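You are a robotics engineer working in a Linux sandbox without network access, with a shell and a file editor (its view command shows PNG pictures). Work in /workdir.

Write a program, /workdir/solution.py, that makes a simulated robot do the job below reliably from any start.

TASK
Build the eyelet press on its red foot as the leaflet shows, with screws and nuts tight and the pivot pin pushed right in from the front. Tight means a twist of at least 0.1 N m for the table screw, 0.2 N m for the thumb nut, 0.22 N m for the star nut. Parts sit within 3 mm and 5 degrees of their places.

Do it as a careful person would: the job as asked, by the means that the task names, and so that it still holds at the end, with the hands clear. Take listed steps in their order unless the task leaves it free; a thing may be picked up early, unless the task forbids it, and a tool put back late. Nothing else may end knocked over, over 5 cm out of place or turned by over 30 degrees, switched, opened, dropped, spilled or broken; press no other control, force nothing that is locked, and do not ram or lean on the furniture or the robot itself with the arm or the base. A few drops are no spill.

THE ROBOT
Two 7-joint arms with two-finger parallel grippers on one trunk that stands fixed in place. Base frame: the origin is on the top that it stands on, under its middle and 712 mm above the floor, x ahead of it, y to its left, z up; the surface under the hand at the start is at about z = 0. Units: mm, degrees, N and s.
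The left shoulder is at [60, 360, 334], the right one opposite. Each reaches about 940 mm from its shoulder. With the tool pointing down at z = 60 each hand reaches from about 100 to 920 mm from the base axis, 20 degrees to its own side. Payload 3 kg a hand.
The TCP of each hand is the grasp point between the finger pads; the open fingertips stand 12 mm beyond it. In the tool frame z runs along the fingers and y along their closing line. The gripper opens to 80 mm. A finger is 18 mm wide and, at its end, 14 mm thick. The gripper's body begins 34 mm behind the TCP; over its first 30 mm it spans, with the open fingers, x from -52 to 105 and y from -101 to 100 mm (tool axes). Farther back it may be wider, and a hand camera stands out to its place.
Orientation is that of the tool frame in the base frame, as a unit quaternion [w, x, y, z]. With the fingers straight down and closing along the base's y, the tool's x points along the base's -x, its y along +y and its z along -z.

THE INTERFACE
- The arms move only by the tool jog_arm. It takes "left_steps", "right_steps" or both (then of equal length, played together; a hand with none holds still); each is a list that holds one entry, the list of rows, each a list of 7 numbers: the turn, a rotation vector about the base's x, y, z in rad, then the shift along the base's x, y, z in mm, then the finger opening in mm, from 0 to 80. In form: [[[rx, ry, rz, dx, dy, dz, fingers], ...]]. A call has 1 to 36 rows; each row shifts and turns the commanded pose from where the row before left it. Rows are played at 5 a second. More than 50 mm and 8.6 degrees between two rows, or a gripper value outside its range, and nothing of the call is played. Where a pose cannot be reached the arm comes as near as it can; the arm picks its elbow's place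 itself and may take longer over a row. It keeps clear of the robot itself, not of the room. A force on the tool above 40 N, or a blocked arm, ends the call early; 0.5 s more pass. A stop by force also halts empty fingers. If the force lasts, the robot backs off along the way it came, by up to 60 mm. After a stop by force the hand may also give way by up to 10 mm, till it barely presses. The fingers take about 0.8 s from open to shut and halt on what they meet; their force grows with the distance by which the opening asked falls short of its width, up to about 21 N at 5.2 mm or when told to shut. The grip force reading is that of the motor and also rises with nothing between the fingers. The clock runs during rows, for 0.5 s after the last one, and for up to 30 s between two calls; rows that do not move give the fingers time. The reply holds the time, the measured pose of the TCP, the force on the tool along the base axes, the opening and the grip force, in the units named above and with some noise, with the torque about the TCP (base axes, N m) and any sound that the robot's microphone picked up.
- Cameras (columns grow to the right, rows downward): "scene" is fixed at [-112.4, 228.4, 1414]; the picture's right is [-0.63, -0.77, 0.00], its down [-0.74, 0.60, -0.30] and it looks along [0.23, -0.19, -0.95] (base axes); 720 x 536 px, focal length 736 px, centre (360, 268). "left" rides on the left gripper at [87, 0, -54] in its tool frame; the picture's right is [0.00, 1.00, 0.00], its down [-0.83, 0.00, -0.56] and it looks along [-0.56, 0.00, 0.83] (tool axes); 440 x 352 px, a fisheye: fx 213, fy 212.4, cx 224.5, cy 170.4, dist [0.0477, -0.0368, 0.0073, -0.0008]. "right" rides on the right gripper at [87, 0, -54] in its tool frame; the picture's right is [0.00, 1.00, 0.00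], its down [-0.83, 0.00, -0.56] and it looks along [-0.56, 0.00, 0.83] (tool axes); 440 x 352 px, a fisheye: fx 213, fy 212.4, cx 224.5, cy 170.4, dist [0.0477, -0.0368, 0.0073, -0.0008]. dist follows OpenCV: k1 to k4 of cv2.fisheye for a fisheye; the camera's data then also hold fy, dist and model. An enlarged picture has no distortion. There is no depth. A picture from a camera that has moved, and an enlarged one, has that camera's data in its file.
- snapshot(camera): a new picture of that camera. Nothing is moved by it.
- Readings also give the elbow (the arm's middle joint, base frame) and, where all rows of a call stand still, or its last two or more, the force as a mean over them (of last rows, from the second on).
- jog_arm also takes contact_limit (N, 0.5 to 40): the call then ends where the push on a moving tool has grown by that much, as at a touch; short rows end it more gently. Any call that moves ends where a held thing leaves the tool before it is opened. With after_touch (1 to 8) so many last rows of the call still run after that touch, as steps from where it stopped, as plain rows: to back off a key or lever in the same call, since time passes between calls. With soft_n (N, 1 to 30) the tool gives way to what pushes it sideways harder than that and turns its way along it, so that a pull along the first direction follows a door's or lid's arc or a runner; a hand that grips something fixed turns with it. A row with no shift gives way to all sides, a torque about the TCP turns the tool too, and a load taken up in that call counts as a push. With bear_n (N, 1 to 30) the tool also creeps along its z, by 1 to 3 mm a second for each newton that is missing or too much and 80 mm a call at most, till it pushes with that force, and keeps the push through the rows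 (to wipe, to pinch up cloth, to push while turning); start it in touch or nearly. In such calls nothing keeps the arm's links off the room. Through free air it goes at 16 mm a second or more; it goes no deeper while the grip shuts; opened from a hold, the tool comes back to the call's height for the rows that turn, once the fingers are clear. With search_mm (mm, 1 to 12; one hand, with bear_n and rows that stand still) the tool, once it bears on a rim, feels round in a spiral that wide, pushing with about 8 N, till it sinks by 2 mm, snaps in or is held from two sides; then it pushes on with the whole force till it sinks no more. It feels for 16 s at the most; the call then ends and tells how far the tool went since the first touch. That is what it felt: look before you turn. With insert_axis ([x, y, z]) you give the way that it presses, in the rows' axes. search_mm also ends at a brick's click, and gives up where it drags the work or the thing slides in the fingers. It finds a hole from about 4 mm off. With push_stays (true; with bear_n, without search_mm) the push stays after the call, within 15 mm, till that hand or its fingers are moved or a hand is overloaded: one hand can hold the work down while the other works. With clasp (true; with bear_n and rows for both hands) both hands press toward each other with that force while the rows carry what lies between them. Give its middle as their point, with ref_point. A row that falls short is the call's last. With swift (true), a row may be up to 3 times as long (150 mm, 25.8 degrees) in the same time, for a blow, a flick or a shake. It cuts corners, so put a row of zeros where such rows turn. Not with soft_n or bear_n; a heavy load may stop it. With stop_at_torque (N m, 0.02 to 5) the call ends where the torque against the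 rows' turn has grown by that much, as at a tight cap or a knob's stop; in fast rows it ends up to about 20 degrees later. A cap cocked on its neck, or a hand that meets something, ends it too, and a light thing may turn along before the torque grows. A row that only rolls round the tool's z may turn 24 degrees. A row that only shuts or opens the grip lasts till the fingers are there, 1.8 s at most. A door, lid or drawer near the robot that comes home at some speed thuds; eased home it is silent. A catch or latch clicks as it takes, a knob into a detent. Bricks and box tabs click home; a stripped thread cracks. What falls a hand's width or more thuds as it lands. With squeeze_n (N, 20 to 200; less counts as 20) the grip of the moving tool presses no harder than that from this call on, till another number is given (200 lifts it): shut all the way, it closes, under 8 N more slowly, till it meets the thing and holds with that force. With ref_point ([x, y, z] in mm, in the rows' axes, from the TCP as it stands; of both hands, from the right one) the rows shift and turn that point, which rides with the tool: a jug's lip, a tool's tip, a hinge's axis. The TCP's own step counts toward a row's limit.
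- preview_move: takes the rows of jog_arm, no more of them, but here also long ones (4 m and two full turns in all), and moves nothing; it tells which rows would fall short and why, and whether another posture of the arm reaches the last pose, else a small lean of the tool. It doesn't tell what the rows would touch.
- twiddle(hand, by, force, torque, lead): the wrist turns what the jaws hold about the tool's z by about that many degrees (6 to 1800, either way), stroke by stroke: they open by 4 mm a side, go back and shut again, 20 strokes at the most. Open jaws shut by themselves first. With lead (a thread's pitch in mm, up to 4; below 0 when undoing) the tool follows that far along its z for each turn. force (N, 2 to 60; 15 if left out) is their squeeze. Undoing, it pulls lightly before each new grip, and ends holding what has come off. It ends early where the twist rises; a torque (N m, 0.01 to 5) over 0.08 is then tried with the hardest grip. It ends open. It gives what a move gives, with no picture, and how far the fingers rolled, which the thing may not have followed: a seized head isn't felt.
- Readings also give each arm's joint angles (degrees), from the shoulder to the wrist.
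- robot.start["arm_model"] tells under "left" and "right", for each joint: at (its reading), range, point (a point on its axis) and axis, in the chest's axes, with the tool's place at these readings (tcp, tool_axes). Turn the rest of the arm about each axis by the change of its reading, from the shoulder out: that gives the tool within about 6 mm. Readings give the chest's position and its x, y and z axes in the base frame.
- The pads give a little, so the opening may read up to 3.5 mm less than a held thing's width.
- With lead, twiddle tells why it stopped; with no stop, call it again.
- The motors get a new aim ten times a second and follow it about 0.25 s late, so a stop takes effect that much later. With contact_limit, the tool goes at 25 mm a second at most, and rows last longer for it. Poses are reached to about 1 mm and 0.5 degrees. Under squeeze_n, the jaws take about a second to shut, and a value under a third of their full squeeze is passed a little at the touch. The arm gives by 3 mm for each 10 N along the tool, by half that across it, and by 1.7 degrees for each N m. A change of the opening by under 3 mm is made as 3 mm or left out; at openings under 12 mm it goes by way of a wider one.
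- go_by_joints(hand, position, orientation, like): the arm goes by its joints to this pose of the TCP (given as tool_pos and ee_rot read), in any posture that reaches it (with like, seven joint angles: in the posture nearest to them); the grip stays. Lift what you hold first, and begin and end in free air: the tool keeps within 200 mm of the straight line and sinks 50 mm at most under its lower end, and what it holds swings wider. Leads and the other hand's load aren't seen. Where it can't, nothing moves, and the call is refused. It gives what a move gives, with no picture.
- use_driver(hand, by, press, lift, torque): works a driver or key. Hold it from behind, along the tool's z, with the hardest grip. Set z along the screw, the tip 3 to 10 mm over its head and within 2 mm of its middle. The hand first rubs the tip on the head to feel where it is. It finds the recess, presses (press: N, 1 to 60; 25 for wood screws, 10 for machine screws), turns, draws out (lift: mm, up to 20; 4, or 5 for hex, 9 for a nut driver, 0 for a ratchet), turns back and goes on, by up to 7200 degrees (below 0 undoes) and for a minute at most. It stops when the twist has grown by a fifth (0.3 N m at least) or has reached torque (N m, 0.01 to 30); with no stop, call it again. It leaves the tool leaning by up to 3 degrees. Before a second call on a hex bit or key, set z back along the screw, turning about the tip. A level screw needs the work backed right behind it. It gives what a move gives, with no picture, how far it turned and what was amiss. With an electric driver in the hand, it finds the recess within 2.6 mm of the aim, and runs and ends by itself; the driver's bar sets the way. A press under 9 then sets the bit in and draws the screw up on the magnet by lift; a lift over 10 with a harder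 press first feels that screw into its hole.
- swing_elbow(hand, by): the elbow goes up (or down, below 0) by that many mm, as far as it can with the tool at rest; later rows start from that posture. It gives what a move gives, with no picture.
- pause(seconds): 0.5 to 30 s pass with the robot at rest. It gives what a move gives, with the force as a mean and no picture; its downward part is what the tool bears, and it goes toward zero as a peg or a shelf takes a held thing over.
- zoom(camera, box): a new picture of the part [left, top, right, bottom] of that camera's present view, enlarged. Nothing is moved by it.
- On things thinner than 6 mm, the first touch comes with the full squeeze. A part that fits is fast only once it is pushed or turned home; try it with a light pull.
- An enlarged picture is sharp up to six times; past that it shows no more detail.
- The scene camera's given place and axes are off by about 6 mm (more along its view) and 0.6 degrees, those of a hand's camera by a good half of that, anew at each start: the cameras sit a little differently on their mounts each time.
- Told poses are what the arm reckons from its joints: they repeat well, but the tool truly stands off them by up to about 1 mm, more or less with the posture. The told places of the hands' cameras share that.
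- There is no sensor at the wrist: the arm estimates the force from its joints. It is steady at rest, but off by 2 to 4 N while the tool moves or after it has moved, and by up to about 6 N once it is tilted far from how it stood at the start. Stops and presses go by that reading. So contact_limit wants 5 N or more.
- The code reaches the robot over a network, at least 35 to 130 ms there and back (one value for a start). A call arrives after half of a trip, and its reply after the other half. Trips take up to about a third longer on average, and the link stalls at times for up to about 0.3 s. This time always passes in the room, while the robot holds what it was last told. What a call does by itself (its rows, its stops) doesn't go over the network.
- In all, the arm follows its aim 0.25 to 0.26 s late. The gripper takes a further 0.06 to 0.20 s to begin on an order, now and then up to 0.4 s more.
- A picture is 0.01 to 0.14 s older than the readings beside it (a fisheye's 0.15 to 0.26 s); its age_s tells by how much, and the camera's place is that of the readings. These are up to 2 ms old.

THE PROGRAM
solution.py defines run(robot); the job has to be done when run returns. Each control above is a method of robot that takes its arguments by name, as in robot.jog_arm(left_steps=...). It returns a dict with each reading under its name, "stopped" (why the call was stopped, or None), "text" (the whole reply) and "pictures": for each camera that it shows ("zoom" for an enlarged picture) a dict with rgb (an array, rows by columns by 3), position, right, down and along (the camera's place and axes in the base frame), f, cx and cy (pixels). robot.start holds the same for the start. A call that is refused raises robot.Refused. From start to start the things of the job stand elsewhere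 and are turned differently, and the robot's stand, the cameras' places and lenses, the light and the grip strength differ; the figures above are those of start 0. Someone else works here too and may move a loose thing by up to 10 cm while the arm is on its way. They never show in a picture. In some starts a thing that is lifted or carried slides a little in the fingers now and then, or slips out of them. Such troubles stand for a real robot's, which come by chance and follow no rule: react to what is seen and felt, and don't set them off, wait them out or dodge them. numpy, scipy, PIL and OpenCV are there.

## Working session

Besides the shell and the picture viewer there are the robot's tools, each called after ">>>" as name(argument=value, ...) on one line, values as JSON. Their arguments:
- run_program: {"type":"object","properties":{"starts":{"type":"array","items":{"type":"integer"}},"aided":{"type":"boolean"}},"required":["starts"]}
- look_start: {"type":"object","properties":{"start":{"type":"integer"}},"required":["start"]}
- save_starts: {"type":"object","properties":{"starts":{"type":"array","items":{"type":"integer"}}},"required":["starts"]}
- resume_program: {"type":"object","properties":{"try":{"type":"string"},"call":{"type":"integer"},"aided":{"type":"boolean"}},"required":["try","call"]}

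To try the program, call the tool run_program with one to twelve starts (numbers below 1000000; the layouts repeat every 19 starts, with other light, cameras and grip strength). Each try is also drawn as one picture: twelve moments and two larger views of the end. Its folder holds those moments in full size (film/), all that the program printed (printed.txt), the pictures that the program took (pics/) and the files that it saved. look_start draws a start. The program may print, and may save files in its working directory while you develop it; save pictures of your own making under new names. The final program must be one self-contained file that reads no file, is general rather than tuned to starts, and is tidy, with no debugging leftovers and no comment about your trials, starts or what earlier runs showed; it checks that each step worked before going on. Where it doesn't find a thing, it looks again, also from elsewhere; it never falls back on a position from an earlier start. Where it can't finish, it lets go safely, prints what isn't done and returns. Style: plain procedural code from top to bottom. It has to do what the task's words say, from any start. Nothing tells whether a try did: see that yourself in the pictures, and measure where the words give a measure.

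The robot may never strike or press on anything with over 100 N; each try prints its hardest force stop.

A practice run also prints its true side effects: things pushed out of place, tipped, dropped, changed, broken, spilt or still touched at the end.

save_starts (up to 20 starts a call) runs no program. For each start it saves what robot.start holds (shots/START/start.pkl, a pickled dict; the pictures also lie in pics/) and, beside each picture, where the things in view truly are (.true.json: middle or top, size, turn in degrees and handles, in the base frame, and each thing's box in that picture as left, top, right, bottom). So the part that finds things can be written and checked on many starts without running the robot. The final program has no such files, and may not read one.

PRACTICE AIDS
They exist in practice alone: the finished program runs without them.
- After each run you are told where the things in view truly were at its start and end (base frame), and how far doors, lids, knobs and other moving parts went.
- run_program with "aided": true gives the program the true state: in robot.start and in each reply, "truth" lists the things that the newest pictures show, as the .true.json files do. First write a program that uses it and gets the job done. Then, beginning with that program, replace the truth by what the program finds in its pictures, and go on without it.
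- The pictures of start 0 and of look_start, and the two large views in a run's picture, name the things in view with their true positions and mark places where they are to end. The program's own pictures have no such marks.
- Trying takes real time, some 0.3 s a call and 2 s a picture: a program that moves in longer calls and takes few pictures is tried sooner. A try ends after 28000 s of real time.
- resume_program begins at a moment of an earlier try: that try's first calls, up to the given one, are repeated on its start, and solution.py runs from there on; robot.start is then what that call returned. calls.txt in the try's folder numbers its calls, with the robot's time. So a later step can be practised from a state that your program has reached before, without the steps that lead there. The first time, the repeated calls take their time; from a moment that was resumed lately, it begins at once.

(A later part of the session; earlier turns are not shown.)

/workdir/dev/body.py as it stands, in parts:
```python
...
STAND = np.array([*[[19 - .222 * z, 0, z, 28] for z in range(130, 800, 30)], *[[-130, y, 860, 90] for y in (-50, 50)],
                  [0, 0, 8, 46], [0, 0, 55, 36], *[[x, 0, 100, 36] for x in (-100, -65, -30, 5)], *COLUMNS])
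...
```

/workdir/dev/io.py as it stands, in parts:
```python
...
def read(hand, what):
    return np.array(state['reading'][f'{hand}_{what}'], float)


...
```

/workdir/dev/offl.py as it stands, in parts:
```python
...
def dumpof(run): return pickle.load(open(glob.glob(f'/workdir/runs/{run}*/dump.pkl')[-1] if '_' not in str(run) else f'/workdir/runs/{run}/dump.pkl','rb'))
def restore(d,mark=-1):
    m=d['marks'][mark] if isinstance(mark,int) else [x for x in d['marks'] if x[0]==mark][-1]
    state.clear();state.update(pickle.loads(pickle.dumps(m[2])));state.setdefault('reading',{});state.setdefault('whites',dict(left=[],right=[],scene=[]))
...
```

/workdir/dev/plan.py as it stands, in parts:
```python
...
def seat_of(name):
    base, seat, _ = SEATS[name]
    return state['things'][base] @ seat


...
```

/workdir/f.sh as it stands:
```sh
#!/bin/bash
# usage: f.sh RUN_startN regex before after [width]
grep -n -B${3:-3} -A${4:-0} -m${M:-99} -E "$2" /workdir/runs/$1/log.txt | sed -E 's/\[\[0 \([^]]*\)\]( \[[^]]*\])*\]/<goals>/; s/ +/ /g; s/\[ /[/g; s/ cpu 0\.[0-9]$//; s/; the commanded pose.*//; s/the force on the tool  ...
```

```bash
cd /workdir && ls -la --time-style=full-iso runs/042_start{97,98,100,104,105} | cut -c24-90; ls -lat --time-style=full-iso runs | head -14 | cut -c24-90; free -g; nproc; df -h /workdir | tail -1
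```

```text
nt   4096 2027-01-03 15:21:32.759602514 +0000 .
nt   4096 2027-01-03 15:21:30.407602415 +0000 ..
nt 126976 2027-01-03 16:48:51.947823495 +0000 .link
nt  51831 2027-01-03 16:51:38.331830513 +0000 log.txt
nt  53248 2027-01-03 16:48:50.211823421 +0000 pics
nt    249 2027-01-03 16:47:18.179819540 +0000 printed.txt
nt 119534 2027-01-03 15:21:30.253439726 +0000 solution.py



nt    4096 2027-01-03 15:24:47.247610718 +0000 .
nt    4096 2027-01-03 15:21:30.407602415 +0000 ..
nt    1513 1970-01-01 00:00:00.000000000 +0000 calls.txt
nt    4096 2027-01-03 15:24:46.947610705 +0000 film
nt 1327261 1970-01-01 00:00:00.000000000 +0000 film.png
nt       0 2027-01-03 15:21:00.347601147 +0000 log.txt
nt    4096 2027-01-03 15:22:31.382168879 +0000 pics
nt       0 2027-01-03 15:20:58.595601074 +0000 printed.txt
nt  119534 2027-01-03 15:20:58.192687275 +0000 solution.py



nt     4096 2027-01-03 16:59:44.815851032 +0000 .
nt     4096 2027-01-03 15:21:30.407602415 +0000 ..
nt    43855 1970-01-01 00:00:00.000000000 +0000 calls.txt
nt 51539000 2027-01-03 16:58:36.367848145 +0000 dump.pkl
nt     4096 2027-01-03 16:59:44.415851015 +0000 film
nt  1455412 1970-01-01 00:00:00.000000000 +0000 film.png
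nt    54753 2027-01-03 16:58:36.379848145 +0000 log.txt
nt    36864 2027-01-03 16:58:30.939847916 +0000 pics
nt      302 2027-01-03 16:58:36.287848141 +0000 printed.txt
nt   119534 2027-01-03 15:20:58.155806218 +0000 solution.py



nt   4096 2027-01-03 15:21:32.911602521 +0000 .
nt   4096 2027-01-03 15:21:30.407602415 +0000 ..
nt  86016 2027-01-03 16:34:29.771787130 +0000 .link
nt  45899 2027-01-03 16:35:18.019789165 +0000 log.txt
nt  36864 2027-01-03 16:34:29.551787120 +0000 pics
nt    261 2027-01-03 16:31:31.339779604 +0000 printed.txt
nt 119534 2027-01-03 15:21:30.414703332 +0000 solution.py



nt   4096 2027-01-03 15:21:15.991601807 +0000 .
nt   4096 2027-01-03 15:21:30.407602415 +0000 ..
nt   4096 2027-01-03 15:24:53.555610984 +0000 .link
nt      0 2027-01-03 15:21:15.991601807 +0000 log.txt
nt   4096 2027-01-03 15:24:51.819610911 +0000 pics
nt      0 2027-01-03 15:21:15.040568665 +0000 printed.txt
nt 119534 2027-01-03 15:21:14.663436155 +0000 solution.py

nt 4096 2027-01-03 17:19:21.787900674 +0000 042_start103
nt 4096 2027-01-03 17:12:38.923883682 +0000 042_start99
nt 4096 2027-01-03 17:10:46.183878927 +0000 042_start96
nt 4096 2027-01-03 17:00:52.083853869 +0000 042_start107
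nt 4096 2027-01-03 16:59:44.815851032 +0000 042_start105
nt 4096 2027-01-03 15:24:47.247610718 +0000 042_start104
nt 4096 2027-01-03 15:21:32.911602521 +0000 042_start97
nt 4096 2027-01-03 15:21:32.759602514 +0000 042_start100
nt 4096 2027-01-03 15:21:32.759602514 +0000 042_start101
nt 4096 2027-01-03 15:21:30.407602415 +0000 .
nt 4096 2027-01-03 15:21:18.883601929 +0000 042_start106
nt 4096 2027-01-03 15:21:18.763601924 +0000 042_start102
nt 4096 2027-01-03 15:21:15.991601807 +0000 042_start98
               total        used        free      shared  buff/cache   available
Mem:               3           0           3           0           0           3
Swap:              0           0           0
2
/dev/vda        252G   15G   67G  18% /
```

```bash
cd /workdir && grep -n "TROUBLE" runs/042_start{97,100,101}/log.txt | cut -c10-150; ./f.sh 042_start105 "TROUBLE (drive|mount star|mount pin)" 6 0 250
```

```text
start97/log.txt:46:[153 252s] TROUBLE mount table the left hand was stopped: stopped in row 9 (left hand): the arm was blocked (arm near the 
start97/log.txt:240:[732 1383s] TROUBLE mount guide the guide is not where it was
start97/log.txt:476:[1453 2711s] TROUBLE mount star the fingers missed the star
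start97/log.txt:497:[1575 2902s] TROUBLE mount star the fingers missed the star
start100/log.txt:514:[1526 2811s] TROUBLE mount star the fingers missed the star
start100/log.txt:531:[1617 2930s] TROUBLE mount star the right arm was stopped on its way
start100/log.txt:549:[1721 3047s] TROUBLE mount star the right arm was stopped on its way
start100/log.txt:569:[1829 3298s] TROUBLE mount star the right arm was stopped on its way
start100/log.txt:592:[1933 3398s] TROUBLE mount star the right arm was stopped on its way
start100/log.txt:610:[2041 3514s] TROUBLE mount star the right arm was stopped on its way
start101/log.txt:185:[602 1113s] TROUBLE drive screw1 the right hand fell short
start101/log.txt:488:[1460 2702s] TROUBLE mount star the fingers missed the star
start101/log.txt:505:[1558 2858s] TROUBLE mount star the fingers missed the star
182-[592 1011s] TIP 154 [0.33 1.3 183.3 ]
183-[594 1011s] fit foot [155, 156] d [0.29 -0.17 0 ] [0. 0 0.04] score 0.62 sight 0.82
184-[598 1019s] > jog_arm stopped in row 6 (right hand): contact
185-[619 1052s] turns [0. 0 -0.08 -0.1 -0.08 -0.08 -0.09 -0.04 -0.07 -0.11 -0.12 -0.02 -0.09 -0.12 -0.02 -0.1 0.01 -0.02 0.26 0.17 0.15 0.66] 32.6
186-[622 1063s] > jog_arm right hand out of reach, approached as far as the arm can: row 19 (row 19: the arm would meet the robot's body; short by 0 mm and 4.0 degrees)
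187-[623 1064s] > jog_arm right hand out of reach, approached as far as the arm can: row 1 (row 1: the arm would meet the robot's body; short by 0 mm and 6.0 degrees)
188:[623 1064s] TROUBLE drive screw1 the right hand fell short
--
210-[724 1208s] TIP 184 [1.67 0.78 181.89]
211-[726 1208s] fit foot [185, 186] d [-0.24 -0.01 0 ] [0. 0 0.06] score 0.56 sight 0.82
212-[729 1214s] > jog_arm stopped in row 5 (right hand): contact
213-[750 1246s] turns [0. 0 0.03 0.01 0.05 0.02 0.01 0.02 -0.07 0.01 0.14 0.06 0.03 0.08 0 0.1 0.18 -0.04 0.15 -0.05 0.02 0.14] 33.3
214-[753 1257s] > jog_arm right hand out of reach, approached as far as the arm can: row 18 (row 18: the arm would meet the robot's body; short by 0 mm and 6.0 degrees)
215-[754 1258s] > jog_arm right hand out of reach, approached as far as the arm can: row 1 (row 1: the arm would meet the robot's body; short by 0 mm and 7.0 degrees)
216:[754 1258s] TROUBLE drive screw2 the right hand fell short
--
488-[1555 2789s] fit ram [304, 305] d [-0.21 0.09 -1.35] [-1.12 0.12 0.01] score 0.67 sight 0.50
489-[1555 2789s] MARK mount ram
490-[1555 2789s] plan_move star <dict> <goals> [(0.0 0 3.0 | 0 0.0 0)] 22.00  36 -> <left tilt 0 cost 15 18 wait 30 at (203.7 -277.2 18.0 | -159.2 0 0) top [281. -277. 159.]> cpu 2.0
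491-[1562 2804s] fit star [306] d [-0.56 0.07 0 ] [0 0 -0.82] score 0.42 sight 1.00
492-[1564 2812s] fit star [307] d [-0.46 -0.38 0 ] [0 0 -0.58] score 0.45 sight 1.00
493-[1568 2821s] take star <left tilt 0 cost 15 18 wait 30 at (203.7 -277.2 18.0 | -159.2 0 0) top [281. -277. 159.]> RAISED Blocked('the fingers missed the star')
494:[1568 2821s] TROUBLE mount star the fingers missed the star
--
613-[1976 3755s] fit pin [406, 407] hold d [0.07 -0.14 0.01] [0. 0.01 0.06] score 0.72 sight 0.90
614-[1977 3755s] fit arm [406, 407, 408] d [2.01 -0.61 0.55] [0.27 -0.35 -0.78] score 0.56 sight 0.31
615-[1983 3764s] aim left pin (0 0 0.0 | 0 0.0 0) [1. 0 0] -> (309.7 14.4 146.6 | 179.2 0.3 179.7) cpu 41.3
616-[1984 3770s] push_home left pin (309.7 14.4 146.6 | 179.2 0.3 179.7) [1. 0 0] -> True
617-[1985 3771s] left -1.8250639295116364
618-[1987 3774s] > jog_arm stopped in row 3 (left hand): contact
619:[1987 3774s] TROUBLE mount pin the left hand was stopped: stopped in row 3 (left hand): contact
```

```bash
cd /workdir && dmesg 2>/dev/null | grep -i "killed process" | tail -8 | cut -c1-170; ./f.sh 042_start96 "TROUBLE .*blocked" 4 0 260;  ./f.sh 042_start99 "TROUBLE .*blocked" 4 0 260; ./f.sh 042_start97 "TROUBLE .*blocked" 4 0 260; grep -h "leant\|lean" runs/042*/log.txt | cut -c1-200 | head
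```

```text
200-[636 1083s] TIP 151 [1.43 0.72 183.29]
201-[638 1083s] fit foot [152, 153] d [0.22 -0.31 0 ] [0 0 0.14] score 0.61 sight 0.81
202-[665 1129s] turns [0. 0 0.02 -0.03 0 0.05 -0.01 0.02 -0.03 0.02 -0.04 -0.04 -0.08 0.02 0.03 0.03 0.12 0.14 0.17 0.43 0.23 0.47] 33.2
203-[668 1136s] > jog_arm left hand out of reach, approached as far as the arm can: row 15 (row 15: joint 2, 7 at its end (1 is at the shoulder); short by 2.0 mm and 7.0 degrees) / the left forearm leant on something, up to 138 N / hardest press of base, trunk
204:[668 1136s] TROUBLE drive screw1 the left hand was stopped: stopped in row 15 (left hand): the arm was blocked (forearm on something outside)
--
322-[796 1322s] turns [0. 0 -0.12 -0.08 -0.04 -0.07 -0.03 -0.07 -0.05 -0.02 -0.04 -0.07 -0.11 -0.1 -0.04 0.03 -0.01 0.08 0.14 0.27 0.4 0.42] 32.9
323-[797 1324s] > jog_arm hardest press of base, trunk or arm so far: 43 N
324-[798 1326s] > jog_arm hardest press of base, trunk or arm so far: 43 N
325-[799 1331s] > jog_arm left hand out of reach, approached as far as the arm can: row 15 (row 15: joint 2, 7 at its end (1 is at the shoulder); short by 1.0 mm and 3.0 degrees) / the left forearm leant on something, up to 131 N / hardest press of base, trunk
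326:[799 1331s] TROUBLE drive screw2 the left hand was stopped: stopped in row 15 (left hand): the arm was blocked (forearm on something outside)
194-[655 1119s] fit foot [169, 170] d [-0.63 0.3 0 ] [0 0 0.49] score 0.55 sight 0.81
195-[661 1130s] > jog_arm stopped in row 5 (left hand): contact
196-[682 1165s] turns [0. 0 0.01 -0.03 -0.03 0.02 0.06 0.09 -0.06 0.24 0.1 0.22 0.05 0.18 0.03 -0.03 0.09 -0.03 0.07 0.26 0.22 0.45] 32.8
197-[685 1173s] > jog_arm left hand out of reach, approached as far as the arm can: row 15 (row 15: joint 2, 7 at its end (1 is at the shoulder); short by 1.0 mm and 4.0 degrees) / the left forearm leant on something, up to 119 N / hardest press of base, trunk
198:[685 1173s] TROUBLE drive screw2 the left hand was stopped: stopped in row 15 (left hand): the arm was blocked
42-[147 240s] fit table [88] d [-1.44 0.18 0.04] [0. 0 0.01] score 0.64 sight 1.00
43-[151 247s] fit table [89] hold d [0.19 0.27 0 ] [-0.01 -0.07 -0.04] score 0.70 sight 0.81
44-[153 252s] > jog_arm stopped in row 9 (left hand): the arm was blocked (arm near the robot's body)
45-[153 252s] take table <left tilt 0 cost 31 35 wait -45 at (33.0 170.2 13.5 | 74.7 0 0) top [293. 170. 142.]> RAISED Blocked("the left hand was stopped: stopped in row 9 (left hand): the arm was blocked (arm near the robot's body)
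46:[153 252s] TROUBLE mount table the left hand was stopped: stopped in row 9 (left hand): the arm was blocked (arm near the robot's body)
[668 1136s]   > jog_arm left hand out of reach, approached as far as the arm can: row 15 (row 15: joint 2, 7 at its end (1 is at the shoulder); short by 2.0 mm and 7.0 degrees) / the left forearm lean
[669 1138s]   > jog_arm the left forearm leant on something, up to 48 N / hardest press of base, trunk or arm so far: 43 N / stopped in row 1 (left hand): the arm was blocked (forearm on something out
[670 1139s]   > jog_arm the left forearm leant on something, up to 33 N / hardest press of base, trunk or arm so far: 43 N / stopped in row 3 (left hand): the arm was blocked (forearm on something out
[671 1143s]   > go_by_joints the left forearm leant on something, up to 14 N / hardest press of base, trunk or arm so far: 43 N
[799 1331s]   > jog_arm left hand out of reach, approached as far as the arm can: row 15 (row 15: joint 2, 7 at its end (1 is at the shoulder); short by 1.0 mm and 3.0 degrees) / the left forearm lean
[685 1173s]   > jog_arm left hand out of reach, approached as far as the arm can: row 15 (row 15: joint 2, 7 at its end (1 is at the shoulder); short by 1.0 mm and 4.0 degrees) / the left forearm lean
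[686 1174s]   > jog_arm the left forearm leant on something, up to 32 N / hardest press of base, trunk or arm so far: 45 N / stopped in row 1 (left hand): the arm was blocked (forearm on something out
[687 1176s]   > jog_arm the left forearm leant on something, up to 76 N / hardest press of base, trunk or arm so far: 48 N / stopped in row 6 (left hand): the arm was blocked (forearm on something out
[688 1181s]   > go_by_joints the left forearm leant on something, up to 12 N / hardest press of base, trunk or arm so far: 48 N
```

```bash
cd /workdir && cat dev/body.py; sed -n 1,200p dev/kin.py | grep -A12 "^def inverse" | head -40
```

```text
def hand_boxes(opening):
    """The left half of a hand as boxes (low and high corners) in the tool frame: three of a finger, then the rest."""
    y = opening / 2
    return np.array([[[-10, y, -8], [10, y + 14, 12]], [[-10.5, y, -18], [10.5, y + 21, -8]],
                     [[-10.5, y, -34], [10.5, y + 27, -18]], [[-21, -102, -100], [21, 102, -33.3]],
                     [[-52, -17, -80], [-20, 17, -44]], [[20, -7, -100], [64, 7, -76]], [[64, -7, -95], [78, 7, -69]],
                     [[75, -15, -85], [107, 15, -47]], [[-44, -44, -160], [44, 44, -100]]])


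def hand_balls(opening):
    y = opening / 2
    return np.array([*[[0, side * (y + 8), 2, 15] for side in (1, -1)], *[[0, side * (y + 13), -20, 20] for side in (1, -1)],
                     *[[0, place, height, 29] for place in (-82, -50, -17, 17, 50, 82) for height in (-53, -82)],
                     [-36, 0, -62, 28], [50, 0, -86, 20], [91, 0, -66, 28], [0, 0, -125, 52]])


def carry_balls(poses, balls):
    placed = np.tile(np.asarray(balls, float), (len(poses), 1, 1))
    placed[..., :3] = placed[..., :3] @ poses[:, :3, :3].transpose(0, 2, 1) + poses[:, None, :3, 3]
    return placed


def arm_balls(hand, joints):
    """Tool poses, and balls (x, y, z, radius) that cover the links from the shoulder to the wrist."""
    poses, s = forward(hand, joints)
    shoulder, z = SHOULDER[hand] + 0 * s['top'], poses[:, :3, 2]
    balls = [(shoulder + way * s['axis2'], 82) for way in (-68, 0, 68)]
    balls += [(shoulder + way * s['upper'], 64) for way in (70, 140, 210, 270)]
    balls += [(s['elbow'] + way * s['axis4'], 64) for way in (-52, 0, 52)]
    balls += [(s['root'] + way * s['fore'] + aside * MIRROR[hand][0] * s['axis6'], radius) for way, aside, radius in
              ((60, 0, 64), (125, 5, 62), (190, 35, 56), (255, 66, 46), (320, 76, 46), (384, 76, 56), (384, 0, 58))]
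    balls += [(s['knuckle'] + way * z, 54) for way in (-35, 10, 55)]
    return poses, np.stack([np.c_[centre, np.full(len(z), radius)] for centre, radius in balls], 1)


COLUMNS = np.array([[60 + x, side * 360, z, radius] for side in (1, -1) for x, z, radius in
                    ((0, 30, 80), (-70, 45, 94), (0, 110, 68), (0, 180, 66), (0, 250, 68))])
STAND = np.array([*[[19 - .222 * z, 0, z, 28] for z in range(130, 800, 30)], *[[-130, y, 860, 90] for y in (-50, 50)],
                  [0, 0, 8, 46], [0, 0, 55, 36], *[[x, 0, 100, 36] for x in (-100, -65, -30, 5)], *COLUMNS])
# The robot keeps its hands some way off the arms' columns and the mast's clamp.
BERTHS = np.r_[COLUMNS + [0, 0, 0, 22], [[40, 0, 100, 26]]]


def robot_balls(hand, joints, carried, margin=0):
    poses, links = arm_balls(hand, joints)
    return np.r_[links[0] + [0, 0, 0, margin], carry_balls(poses, carried)[0]]
def inverse(hand, pose, last=np.arange(-207., 119, 4)):
    """All elbow-up postures that reach the pose, one or two for each angle of the last joint."""
    z = np.tile(pose[:3, 2], (len(last), 1))
    back = spin(np.tile(pose[:3, 0], (len(last), 1)), z, -np.radians(last) * MIRROR[hand][6])
    axis6 = np.cross(z, back)
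    reach = pose[:3, 3] - HAND * z + WRIST * back - SHOULDER[hand]
    d = np.linalg.norm(reach, axis=1)
    n = reach / d[:, None]
    a, b = np.hypot(UPPER, CRANK), np.hypot(FORE, CRANK)
    found = []
    with np.errstate(invalid='ignore', divide='ignore'):
        alpha = np.arccos((a * a + d * d - b * b) / (2 * a * d)) + np.arctan2(CRANK, UPPER)
        beta = np.arccos((b * b + d * d - a * a) / (2 * b * d)) + np.arctan2(CRANK, FORE)
```

```bash
cd /workdir && cat > tmp/elbow.py <<'E'
exec(open('dev/offl.py').read())
for run in sys.argv[1:]:
    d=dumpof(run);restore(d);print(run);last=None
    for name,ns,_,pose,things,call in d['fits']:
        tag=[m[0] for m in d['marks'] if m[1]>=call][0]
        if len(ns)==1 and name in ('screw1','screw2','thumb','star') and (tag.startswith('run_') or tag=='trouble') and np.linalg.norm((pose-seat_of(name))[:2,3])<3:
            if name!=last: print('\n ',name,end=' ');last=name;k=0
            v=d['views'][ns[0]];b=v['robot'][1][len(STAND):];e=b[8 if v['camera']=='left' else 28,:3]
            k+=1
            if k<4 or k%4==0 and k<40: print(e.round().astype(int),end=' ')
    print()
E
python tmp/elbow.py 042_start96 042_start99 042_start105 041_start76 | sed -E 's/ +/ /g'; grep "stroke\|height\|MARK run_down\|TROUBLE run" runs/042_start96/log.txt | sed -E 's/ +/ /g; s/\[[0-9]+ [0-9]+s\] //' | awk '/stroke/{printf "%s/%s",$2,$3; next} /height/{printf "(%s %s) ",$2,$3; next} {print; }' | cut -c1-2300 | sed -E 's/^.*(.{900})$/\1/'
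```

```text
042_start96

 screw2 [156 213 609] [160 214 609] [159 212 608] [157 211 608] 
 screw1 [ 180 -176 575] [ 180 -174 575] [ 182 -175 574] [ 183 -176 574] 
 thumb [ 218 -256 600] [ 217 -254 600] [ 218 -255 600] [ 216 -254 600] [ 218 -255 600] [ 216 -255 601] [ 216 -254 601] [ 219 -256 600] [ 219 -256 600] [ 219 -256 600] [ 221 -259 600] [ 221 -258 599] 
042_start99

 screw2 [196 247 609] [195 244 608] [195 244 608] [196 243 607] 
 screw1 [ 211 -196 572] [ 212 -194 571] [ 212 -195 571] 
 thumb [ 216 -254 600] [ 217 -254 600] [ 216 -254 601] [ 218 -256 600] [ 219 -256 600] [ 218 -255 600] 
 star [139 243 628] [141 243 628] [142 243 628] [142 244 628] [142 243 628] 
042_start105

 screw2 [167 222 610] [168 222 609] [169 220 608] [171 222 608] 
 screw1 [ 213 -196 571] [ 214 -196 570] [ 213 -195 571] 
 thumb [ 152 -203 605] [ 153 -203 605] [ 151 -202 605] [ 152 -203 605] [ 151 -202 605] [ 152 -203 605] 
 star [137 240 628] [140 241 628] [141 242 627] [142 243 628] [146 247 628] 
041_start76

 screw2 [167 180 585] [168 181 585] [170 181 584] [170 181 584] [174 182 583] 
 screw1 [149 190 598] [157 194 598] [159 195 598] [159 195 598] 
 thumb [ 173 -263 625] [ 171 -262 625] [ 175 -267 625] [ 177 -268 625] [ 182 -274 624] [ 182 -273 624] 
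 star [167 195 595] [167 194 594] [167 195 595] [167 195 595] [171 197 594] [174 198 594] [176 201 594] [178 201 594] [179 201 594] [180 202 593] [181 202 593] [166 194 594] 
120/-0.03(5.7 5.7) 120/0.03(5.3 5.3) 120/0.00(5.0 5.0) 120/0.01(4.7 4.2) 120/0.00(4.3 3.9) 120/0.02(4.0 3.6) 120/0.01(3.7 3.2) 120/-0.04(3.3 2.9) 120/-0.02(3.0 2.6) 120/0.00(2.7 2.3) 121/0.03(2.3 1.9) 120/-0.01(2.0 2.0) 120/-0.01(1.7 1.6) 120/-0.01(1.3 1.3) 120/-0.11(1.0 1.0) 120/0.03(0.7 0.1) 120/0.03(0.3 0.6) MARK run_down screw2
120/0.14(5.7 5.7) 120/-0.08(5.3 5.3) 120/-0.03(5.0 5.0) 120/0.00(4.7 4.5) 121/0.11(4.3 4.1) 120/-0.02(4.0 3.8) 120/-0.01(3.7 3.5) 120/-0.02(3.3 3.1) 120/0.01(3.0 2.8) 120/-0.02(2.7 2.5) 120/0.04(2.3 2.1) 120/-0.02(2.0 2.2) 120/0.00(1.7 1.8) 120/0.02(1.3 1.5) 120/0.00(1.0 1.2) 120/0.00(0.7 0.6) 120/0.02(0.3 0.1) MARK run_down screw1
.1 1.3) 70/0.12(1.9 1.1) 70/0.00(1.7 0.9) 70/-0.03(1.5 0.7) 40/0.03(1.4 0.7) 40/0.00(1.3 0.6) 40/-0.01(1.2 0.5) 40/0.05(1.1 0.4) 40/-0.01(1.0 0.2) 40/0.00(0.8 0.0) 40/-0.02(0.7 -0.1) 40/-0.05(0.6 -0.2) 40/-0.06(0.5 -0.4) 40/0.01(0.4 -0.5) 40/-0.01(0.3 -0.5) 40/-0.01(0.2 -0.4) 40/-0.03(0.1 -0.6) 40/-0.07(-0.0 -0.8) 40/-0.10(-0.2 -1.1) 39/-0.04(-0.3 -0.8) 40/-0.10(-0.4 -0.5) 40/0.02(-0.5 -0.7) 40/0.04(-0.6 -1.1) 40/0.00(-0.7 -0.7) 40/0.04(-0.8 -0.6) 40/-0.04(-0.9 -0.7) 40/0.05(-1.0 -0.5) 40/-0.02(-1.2 -0.9) 40/-0.06(-1.3 -0.6) 40/-0.04(-1.4 -0.5) 40/0.08(-1.5 -0.5) 40/0.01(-1.6 -0.6) 40/-0.04(-1.7 -0.6) 40/-0.01(-1.8 -0.7) 40/0.05(-1.9 -0.6) 40/0.10(-2.0 -0.8) 40/0.06(-2.2 -0.8) 40/0.01(-2.3 -0.6) 40/0.08(-2.4 -0.7) 40/0.05(-2.5 -0.7) 40/0.05(-2.6 -0.8) 40/-0.01(-2.7 -0.4) 40/-0.04(-2.8 -0.7) 40/-0.01(-2.9 -0.5) 40/0.19(-3.0 -0.7) TROUBLE run_down thumb the thumb did not go down its thread
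40/0.09(-0.1 -0.8) 40/0.02(-0.2 -0.6) 40/0.02(-0.3 -0.6) 40/0.09(-0.4 -0.5) 40/0.15(-0.6 -0.7) 40/0.02(-0.7 -0.6) 40/0.12(-0.8 -0.8) 40/0.09(-0.9 -0.7) 40/0.07(-1.0 -0.5) 39/0.01(-1.1 -0.8) 40/0.08(-1.2 -0.8) 40/0.03(-1.3 -0.7) 40/0.11(-1.4 -0.8) 40/0.10(-1.6 -0.6) 40/0.03(-1.7 -0.9) 40/0.02(-1.8 -0.8) 40/0.00(-1.9 -0.6) 40/0.09(-2.0 -0.9) 40/0.12(-2.1 -0.7) 40/0.01(-2.2 -0.7) 40/0.03(-2.3 -0.6) 40/0.11(-2.4 -0.5) 40/0.15(-2.5 -0.7) 40/0.10(-2.7 -0.8) 40/0.09(-2.8 -0.9) 40/0.15(-2.9 -0.9) 40/0.04(-3.0 -0.9) 40/0.08(-3.1 -0.9) TROUBLE run_down thumb the thumb did not go down its thread
40/0.13(-0.1 -0.6) 40/0.03(-0.2 -0.9) 40/0.08(-0.3 -0.8) 40/0.07(-0.4 -1.2) 40/0.11(-0.6 -0.7) 40/0.15(-0.7 -0.8) 40/0.09(-0.8 -0.9) 40/0.05(-0.9 -0.5) 40/0.03(-1.0 -0.9) 40/0.00(-1.1 -0.7) 40/0.01(-1.2 -0.7) 40/0.16(-1.3 -0.5) 40/0.04(-1.4 -0.9) 40/0.14(-1.6 -0.6) 40/0.04(-1.7 -0.6) 40/0.13(-1.8 -0.7) 40/0.08(-1.9 -0.8) 40/0.22(-2.0 -0.7) MARK run_down thumb
120/0.14(7.4 7.4) 120/-0.11(7.0 7.0) 120/-0.03(6.5 6.5) 120/-0.01(6.1 6.1) 120/-0.01(5.7 5.7) 120/-0.01(5.3 5.3) 120/0.00(4.9 4.9) 120/0.00(4.5 4.5) 120/0.00(4.0 4.1) 120/-0.05(3.6 3.7) 120/0.00(3.2 3.3) 120/-0.04(2.8 3.0) 120/-0.03(2.4 2.6) 120/0.09(2.0 2.2) 120/-0.02(1.5 1.8) 120/0.01(1.1 1.3) 120/0.12(0.7 0.8) 60/0.00(0.5 0.6) 60/0.06(0.3 0.6) 59/0.19(0.1 0.3) 9/0.55(0.0 0.2) 
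```

```bash
cd /workdir && for s in 97 99 100 101 103 105; do for n in thumb star; do echo -n "$s $n: "; grep "stroke\|height\|MARK run_down" runs/042_start$s/log.txt | sed -E 's/ +/ /g; s/\[[0-9]+ [0-9]+s\] //' | grep -B60 "run_down $n" | awk '/stroke/{a=$2"/"$3; next} /height/{if($2<0.35) printf "%s(%s) ",a,$2; s=$3; next} /MARK/{printf "seen %s | ", s}' | sed -E 's/^.*\| (.+\|)/\1/' | cut -c1-700; echo; done; done; grep -h "left_grip_force\|grip" runs/042_start96/calls.txt | head -3; cat dev/e13.py | head -40
```

```text
97 thumb: 40/0.00(0.3) 40/0.29(0.2) 40/-0.03(0.1) 36/0.55(0.0) 39/0.24(-0.1) seen -0.5 | 

97 star: 
99 thumb: 40/-0.04(0.3) 41/-0.02(0.2) 40/0.02(0.1) 40/0.20(-0.0) 40/0.14(-0.1) 40/0.12(-0.2) 40/0.12(-0.3) seen -0.7 | 

99 star: 60/-0.03(0.3) 60/0.09(0.1) 4/0.55(0.0) 5/0.55(-0.0) seen 0.1 | 

100 thumb: 40/-0.02(0.3) 40/-0.03(0.2) 40/0.00(0.1) 40/0.14(0.0) 40/-0.02(-0.1) 40/-0.04(-0.2) 40/-0.02(-0.3) 40/0.08(-0.4) 40/-0.07(-0.5) 40/0.03(-0.7) 40/0.04(-0.8) 40/0.05(-0.9) 40/0.11(-1.0) 40/0.09(-1.1) 40/0.23(-1.2) 40/-0.03(-1.3) 40/0.06(-1.4) 40/0.11(-1.5) 40/0.18(-1.7) 40/0.18(-1.8) 40/0.10(-1.9) seen -0.5 | 

100 star: 
101 thumb: 40/-0.18(0.3) 40/0.03(0.2) 40/-0.03(0.1) 40/0.10(-0.0) 40/-0.10(-0.2) 40/0.10(-0.3) 40/0.08(-0.4) 40/0.13(-0.5) 40/0.14(-0.6) 40/0.15(-0.7) seen -0.7 | 

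101 star: 
103 thumb: 40/0.01(0.3) 40/-0.03(0.2) 40/-0.02(0.1) 40/-0.01(-0.0) 21/0.55(-0.1) 40/0.05(-0.2) 40/-0.03(-0.3) 40/-0.01(-0.4) 26/0.55(-0.5) seen -0.7 | 

103 star: 
105 thumb: 40/-0.19(0.3) 40/-0.01(0.2) 40/-0.03(0.1) 39/0.31(-0.0) 9/0.55(-0.1) seen -0.4 | 

105 star: 60/0.11(0.3) 59/0.13(0.1) 8/0.55(0.0) 9/0.55(-0.0) seen -0.2 | 

TN = dict(collar='clamp collar', table='press table', star='star nut', thumb='thumb nut', guide='edge guide')
def true_at(hand, name):
    for cam in (hand, 'scene'):
        t = [x for x in ask('snapshot', camera=cam)['truth'] if x['name'] == TN[name]]
        if t: return np.array(t[0]['centre'], float)
    return np.full(3, np.nan)
def run(robot):
    resume(robot, BLOB)
    for name, hand, yaws in (('thumb', 'left', (60, 30, 90, 0)), ('table', 'right', (-60, -30, -90))):
        try:
            x, height, radius = PATCHES[name]
            things = state['things']
            press = frame((0, 0, height), tilt=40) @ FLIP @ frame((9, 0, -12))
            plan = reach(hand, name, [(0, frame(things[name][:3, 3] * [1, 1, 0], yaw)) for yaw in yaws], press, 18, scenes_for(hand, without(things, name)), [frame((w, 0, 0)) for w in (0, 40)])
            log(short(plan)); set_fingers(hand, 0); go_to_top(plan); go_in(plan, plan['bend']); yaw = yaw_of(plan['place']); gone = 0
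            for k, (tilt, rad, force, step) in enumerate([(40, radius, 8, 4), (40, -radius, 8, 4), (40, -radius, 20, 4), (40, -radius, -3, 4), (40, -radius, -1.5, 1.5), (55, -radius, -3, 4), (20, -radius, -3, 4), (3, 0, -3, 4)]):
                place = frame(things[name][:3, 3] * [1, 1, 0], yaw)
                target = place @ frame((rad, 0, height), tilt=tilt) @ FLIP @ frame((9, 0, -12)); way = place[:3, 0] * (1 if gone < 50 else -1)
                glide(hand, raised(target, 25), 10, contact_limit=10); line_up(hand, raised(target, 25), .5)
                p0 = true_at(hand, name); f0 = read(hand, 'ft_force')
                advance(hand, -UP, 26, 6); a = tool(hand); fa = read(hand, 'ft_force')
                pressing = dict(bear_n=force, insert_axis=[0, 0, -1]) if force > 0 else {}
                jog(hand, [[0, 0, 0, 0, 0, min(force, 0)]] + [STILL] * 3, **pressing); b = tool(hand); fb = read(hand, 'ft_force')
                jog(hand, [[0, 0, 0, *way * step]] * int(16 / step), **pressing); c = tool(hand); fc = read(hand, 'ft_force')
                careful(hand, raised(tool(hand), 30), 2, 30); e = tool(hand)
                p1 = true_at(hand, name)
                log('EXP', name, tilt, rad, force, step, 'dir %.0f' % (way @ place[:3, 0]), *[((q - target)[:3, 3] @ place[:3, :3]).round(1) for q in (a, b, c)], 'f', *[(f @ place[:3, :3]).round(0) for f in (f0, fa, fb, fc)], 'moved', (p1 - p0) @ place[:3, :3])
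                if np.isfinite(p1).all(): things[name][:2, 3] = p1[:2]; gone += (p1 - p0) @ place[:3, 0]
            go_out(plan)
        except Exception: log(traceback.format_exc()); print(traceback.format_exc()[-300:])
    finish()
```

```bash
cd /workdir && ls && wc -l dev/*.py && cat mk.sh && cat dev/drive.py
```

```text
dev
dev_old2
dev_old3
dev_old4
dev_old5
dev_old6
dev_old7
f.sh
lg.sh
mk.sh
mont.py
pics
res.sh
runs
shots
solution.py
start0
tmp
     2 dev/blob.py
    46 dev/body.py
    10 dev/data.py
    91 dev/debug.py
   119 dev/drive.py
    42 dev/drop.py
    28 dev/e1.py
    22 dev/e10.py
    34 dev/e11.py
    19 dev/e12.py
    31 dev/e13.py
    33 dev/e2.py
    38 dev/e3.py
    29 dev/e4.py
    16 dev/e5.py
    13 dev/e6.py
    14 dev/e7.py
    16 dev/e8.py
    96 dev/e9.py
   144 dev/find.py
   112 dev/fit.py
    47 dev/geo.py
   230 dev/grasp.py
   308 dev/handle.py
    25 dev/head.py
    54 dev/io.py
   285 dev/job.py
    80 dev/kin.py
    89 dev/mod.py
    58 dev/off.py
    25 dev/offl.py
    15 dev/offsee.py
    82 dev/parts.py
   226 dev/plan.py
   120 dev/see.py
    10 dev/showshots.py
     1 dev/step.py
   240 dev/survey.py
     8 dev/t1.py
    10 dev/t2.py
    11 dev/watch.py
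    75 dev/xlib.py
    44 dev/y.py
  2998 total
#!/bin/bash
# usage: mk.sh extra...   (modules appended after the final ones)
cd /workdir/dev
out=/workdir/solution.py; : > $out
first=1
for m in head geo kin mod parts fit see body io plan find survey grasp handle drive job "$@"; do
  [ -f $m.py ] || continue
  [ $first = 1 ] || printf '\n\n' >> $out
  first=0; cat $m.py >> $out
done
python -c "exec(open('$out').read(),{'open':lambda *a:None})" && wc -l $out
REAR, TIP_DOWN = frame((-80, 0, 0), tilt=90), frame((0, 0, 101), tilt=90)
SCREW_TWIST = .45


def leaves_rear_free(grip):
    return upright(grip) and hands_gap((grip, 33), (REAR, 33)) > 5


def from_behind(hand):
    return state['held'][hand][1][2, 0] > .9


def get_driver():
    """Gives the hand that holds the driver from behind."""
    hand = holder('driver') or fetch('driver', [], suits=leaves_rear_free)
    if not from_behind(hand):
        mark('held driver')
        state['first grip'] = inv(state['held'][hand][1]), state['width'][hand]
        hand_over(hand, REAR, 33)
        mark('passed driver')
    return holder('driver')


def shaft_end(views):
    """The pixel at which the driver ends, from the edges that stay put in pictures with different backgrounds."""
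    slopes = [sum(dot(slope, slope) for slope in (cv2.Sobel(view['tone'], cv2.CV_32F, *order) for order in ((1, 0), (0, 1))))
              / (4 * view['grain']) ** 2 for view in views]
    lasting = np.sqrt(np.sort(slopes, axis=0)[1])
    for least in (7, 10, 14, 5):
        mask = cv2.morphologyEx(np.uint8(lasting > least), cv2.MORPH_CLOSE, np.ones((1, 25)))
        count, labels, stats, _ = cv2.connectedComponentsWithStats(cv2.morphologyEx(mask, cv2.MORPH_OPEN, np.ones((41, 15))))
        if count > 1:
            rows, columns = np.nonzero(labels == 1 + stats[1:, cv2.CC_STAT_AREA].argmax())
            end = columns[rows < rows.min() + 20]
            if 4.5 < len(end) / 20 * 245 / views[0]['f'] < 8.3:
                return np.array([np.median(end) + .5, rows.min() + 2])
    raise Trouble('the tip of the driver is not to be seen')


def see_tip(hand):
    """Sees how the driver, held from behind, leans in the fingers."""
    start, views, length = tool(hand), [], np.linalg.norm(carry(state['held'][hand][1], (101, 0, 0)))
    for shift in disc(30, sides=5):
        glide(hand, start @ frame((*shift, 0)), contact_limit=10)
        views += pictures(hand, carry(tool(hand), (0, 0, 181)), 55)
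    eye = state['lens'][hand]['place'] @ state['mount'][hand]
    ray = unit(eye[:3, :3] @ np.r_[(shaft_end(views) - views[0]['centre']) / views[0]['f'], 1])
    ahead = -ray @ eye[:3, 3]
    tip = eye[:3, 3] + ray * (ahead + np.sqrt(length ** 2 + ahead ** 2 - eye[:3, 3] @ eye[:3, 3]))
    log('TIP', views[-1]['n'], tip)
    state['held'][hand] = 'driver', nudge([0, 0, 0, *np.degrees(np.cross(UP, tip / length))]) @ frame((0, 0, length - 101), tilt=-90)


def touch_with_tip(hand, place, within):
    """Lowers the upright driver onto a place; gives how far above it the tip seems to have stopped."""
    target = seen_shift(hand, 'foot', place[:3, 3]) @ place @ TIP_DOWN @ inv(state['held'][hand][1])
    careful(hand, raised(target, 22))
    careful(hand, raised(target, within))
    line_up(hand, raised(target, within), .4)
    advance(hand, -UP, 2 * within + 2, 6)
    return (tool(hand) - target)[2, 3]


def turn_driver(hand):
    """Presses the bit on a screw's head and turns it, till the twist has grown or the wrist has had its turn. Tells which."""
    before = read(hand, 'ft_torque')[2]
    jog(hand, [STILL] * 5, bear_n=10)
    idle, twists = (before + read(hand, 'ft_torque')[2]) / 2, [0, 0]
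    while len(twists) < 22 and np.mean(twists[-2:]) < SCREW_TWIST:
        jog(hand, [[0, 0, -np.radians(5), 0, 0, 0]] * 2 + [STILL] * 2, bear_n=10)
        twists.append(read(hand, 'ft_torque')[2] - idle)
    log('   turns', np.array(twists), read(hand, 'width'))
    jog(hand, [[0, 0, np.radians(2.5), 0, 0, 2]] * 6)
    return np.mean(twists[-2:]) >= SCREW_TWIST


def drive(name):
    """Tightens a screw that has been run down: the bit turns on the head till it drops in and the twist has grown."""
    hand, foot, tight = get_driver(), state['things']['foot'], False
    head = foot @ frame((SEATS[name][1][0, 3], 0, 32))
    plan = bring(hand, [(0, head @ frame(yaw=yaw) @ TIP_DOWN) for yaw in ANY_WAY], [frame(roll=roll) for roll in range(0, 201, 50)], 40)
    head = plan['place'] @ inv(TIP_DOWN)
    see_tip(hand)
    longer = touch_with_tip(hand, frame(carry(foot, (0, 16, 28)) - head[:3, 3]) @ head, 10)
    log('longer', longer)
    state['held'][hand] = 'driver', state['held'][hand][1] @ frame((longer, 0, 0))
    careful(hand, raised(tool(hand), 44), limit=20)
    for _ in range(6):
        if not tight:
            careful(hand, raised(head, 40) @ TIP_DOWN @ inv(state['held'][hand][1]))
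            see_tip(hand)
            touch_with_tip(hand, head, 3.5)
            tight = turn_driver(hand)
            careful(hand, raised(tool(hand), 30), limit=20)
    careful(hand, raised(tool(hand), (plan['top'] - tool(hand))[2, 3]), 2)
    if not tight:
        raise Trouble(f'{name} did not get tight')


def put_back(name):
    """Lays the driver where it was taken from, or beside that place."""
    if name not in state['homes']:
        return
    home, others = state['homes'][name], cKDTree(points_of(without(state['things'], name)))
    strayed = (state['first seen'].get(name, home) - home)[:3, 3] * [1, 1, 0]
    home = frame(unit(strayed) * min(np.linalg.norm(strayed) / 2, 35)) @ home
    if name in state['things'] and alike(state['things'][name], home, 30, 15):
        return
    places = [(np.hypot(*shift) / 3, frame((*shift, 0)) @ home) for shift in [(0, 0), *disc(30, sides=6), *disc(60, sides=8)]]
    goals = [(cost, place) for cost, place in places if others.query(points_of({name: place}))[0].min() > 3]
    goals.append((np.linalg.norm(strayed) / 3, state['homes'][name]))
    hand = holder(name) or fetch(name, goals)
    if from_behind(hand):
        hand_over(hand, *state['first grip'])
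    try:
        set_down(holder(name), goals)
    except NoWay:
        put_aside(holder(name))
        set_down(fetch(name, goals), goals)
```

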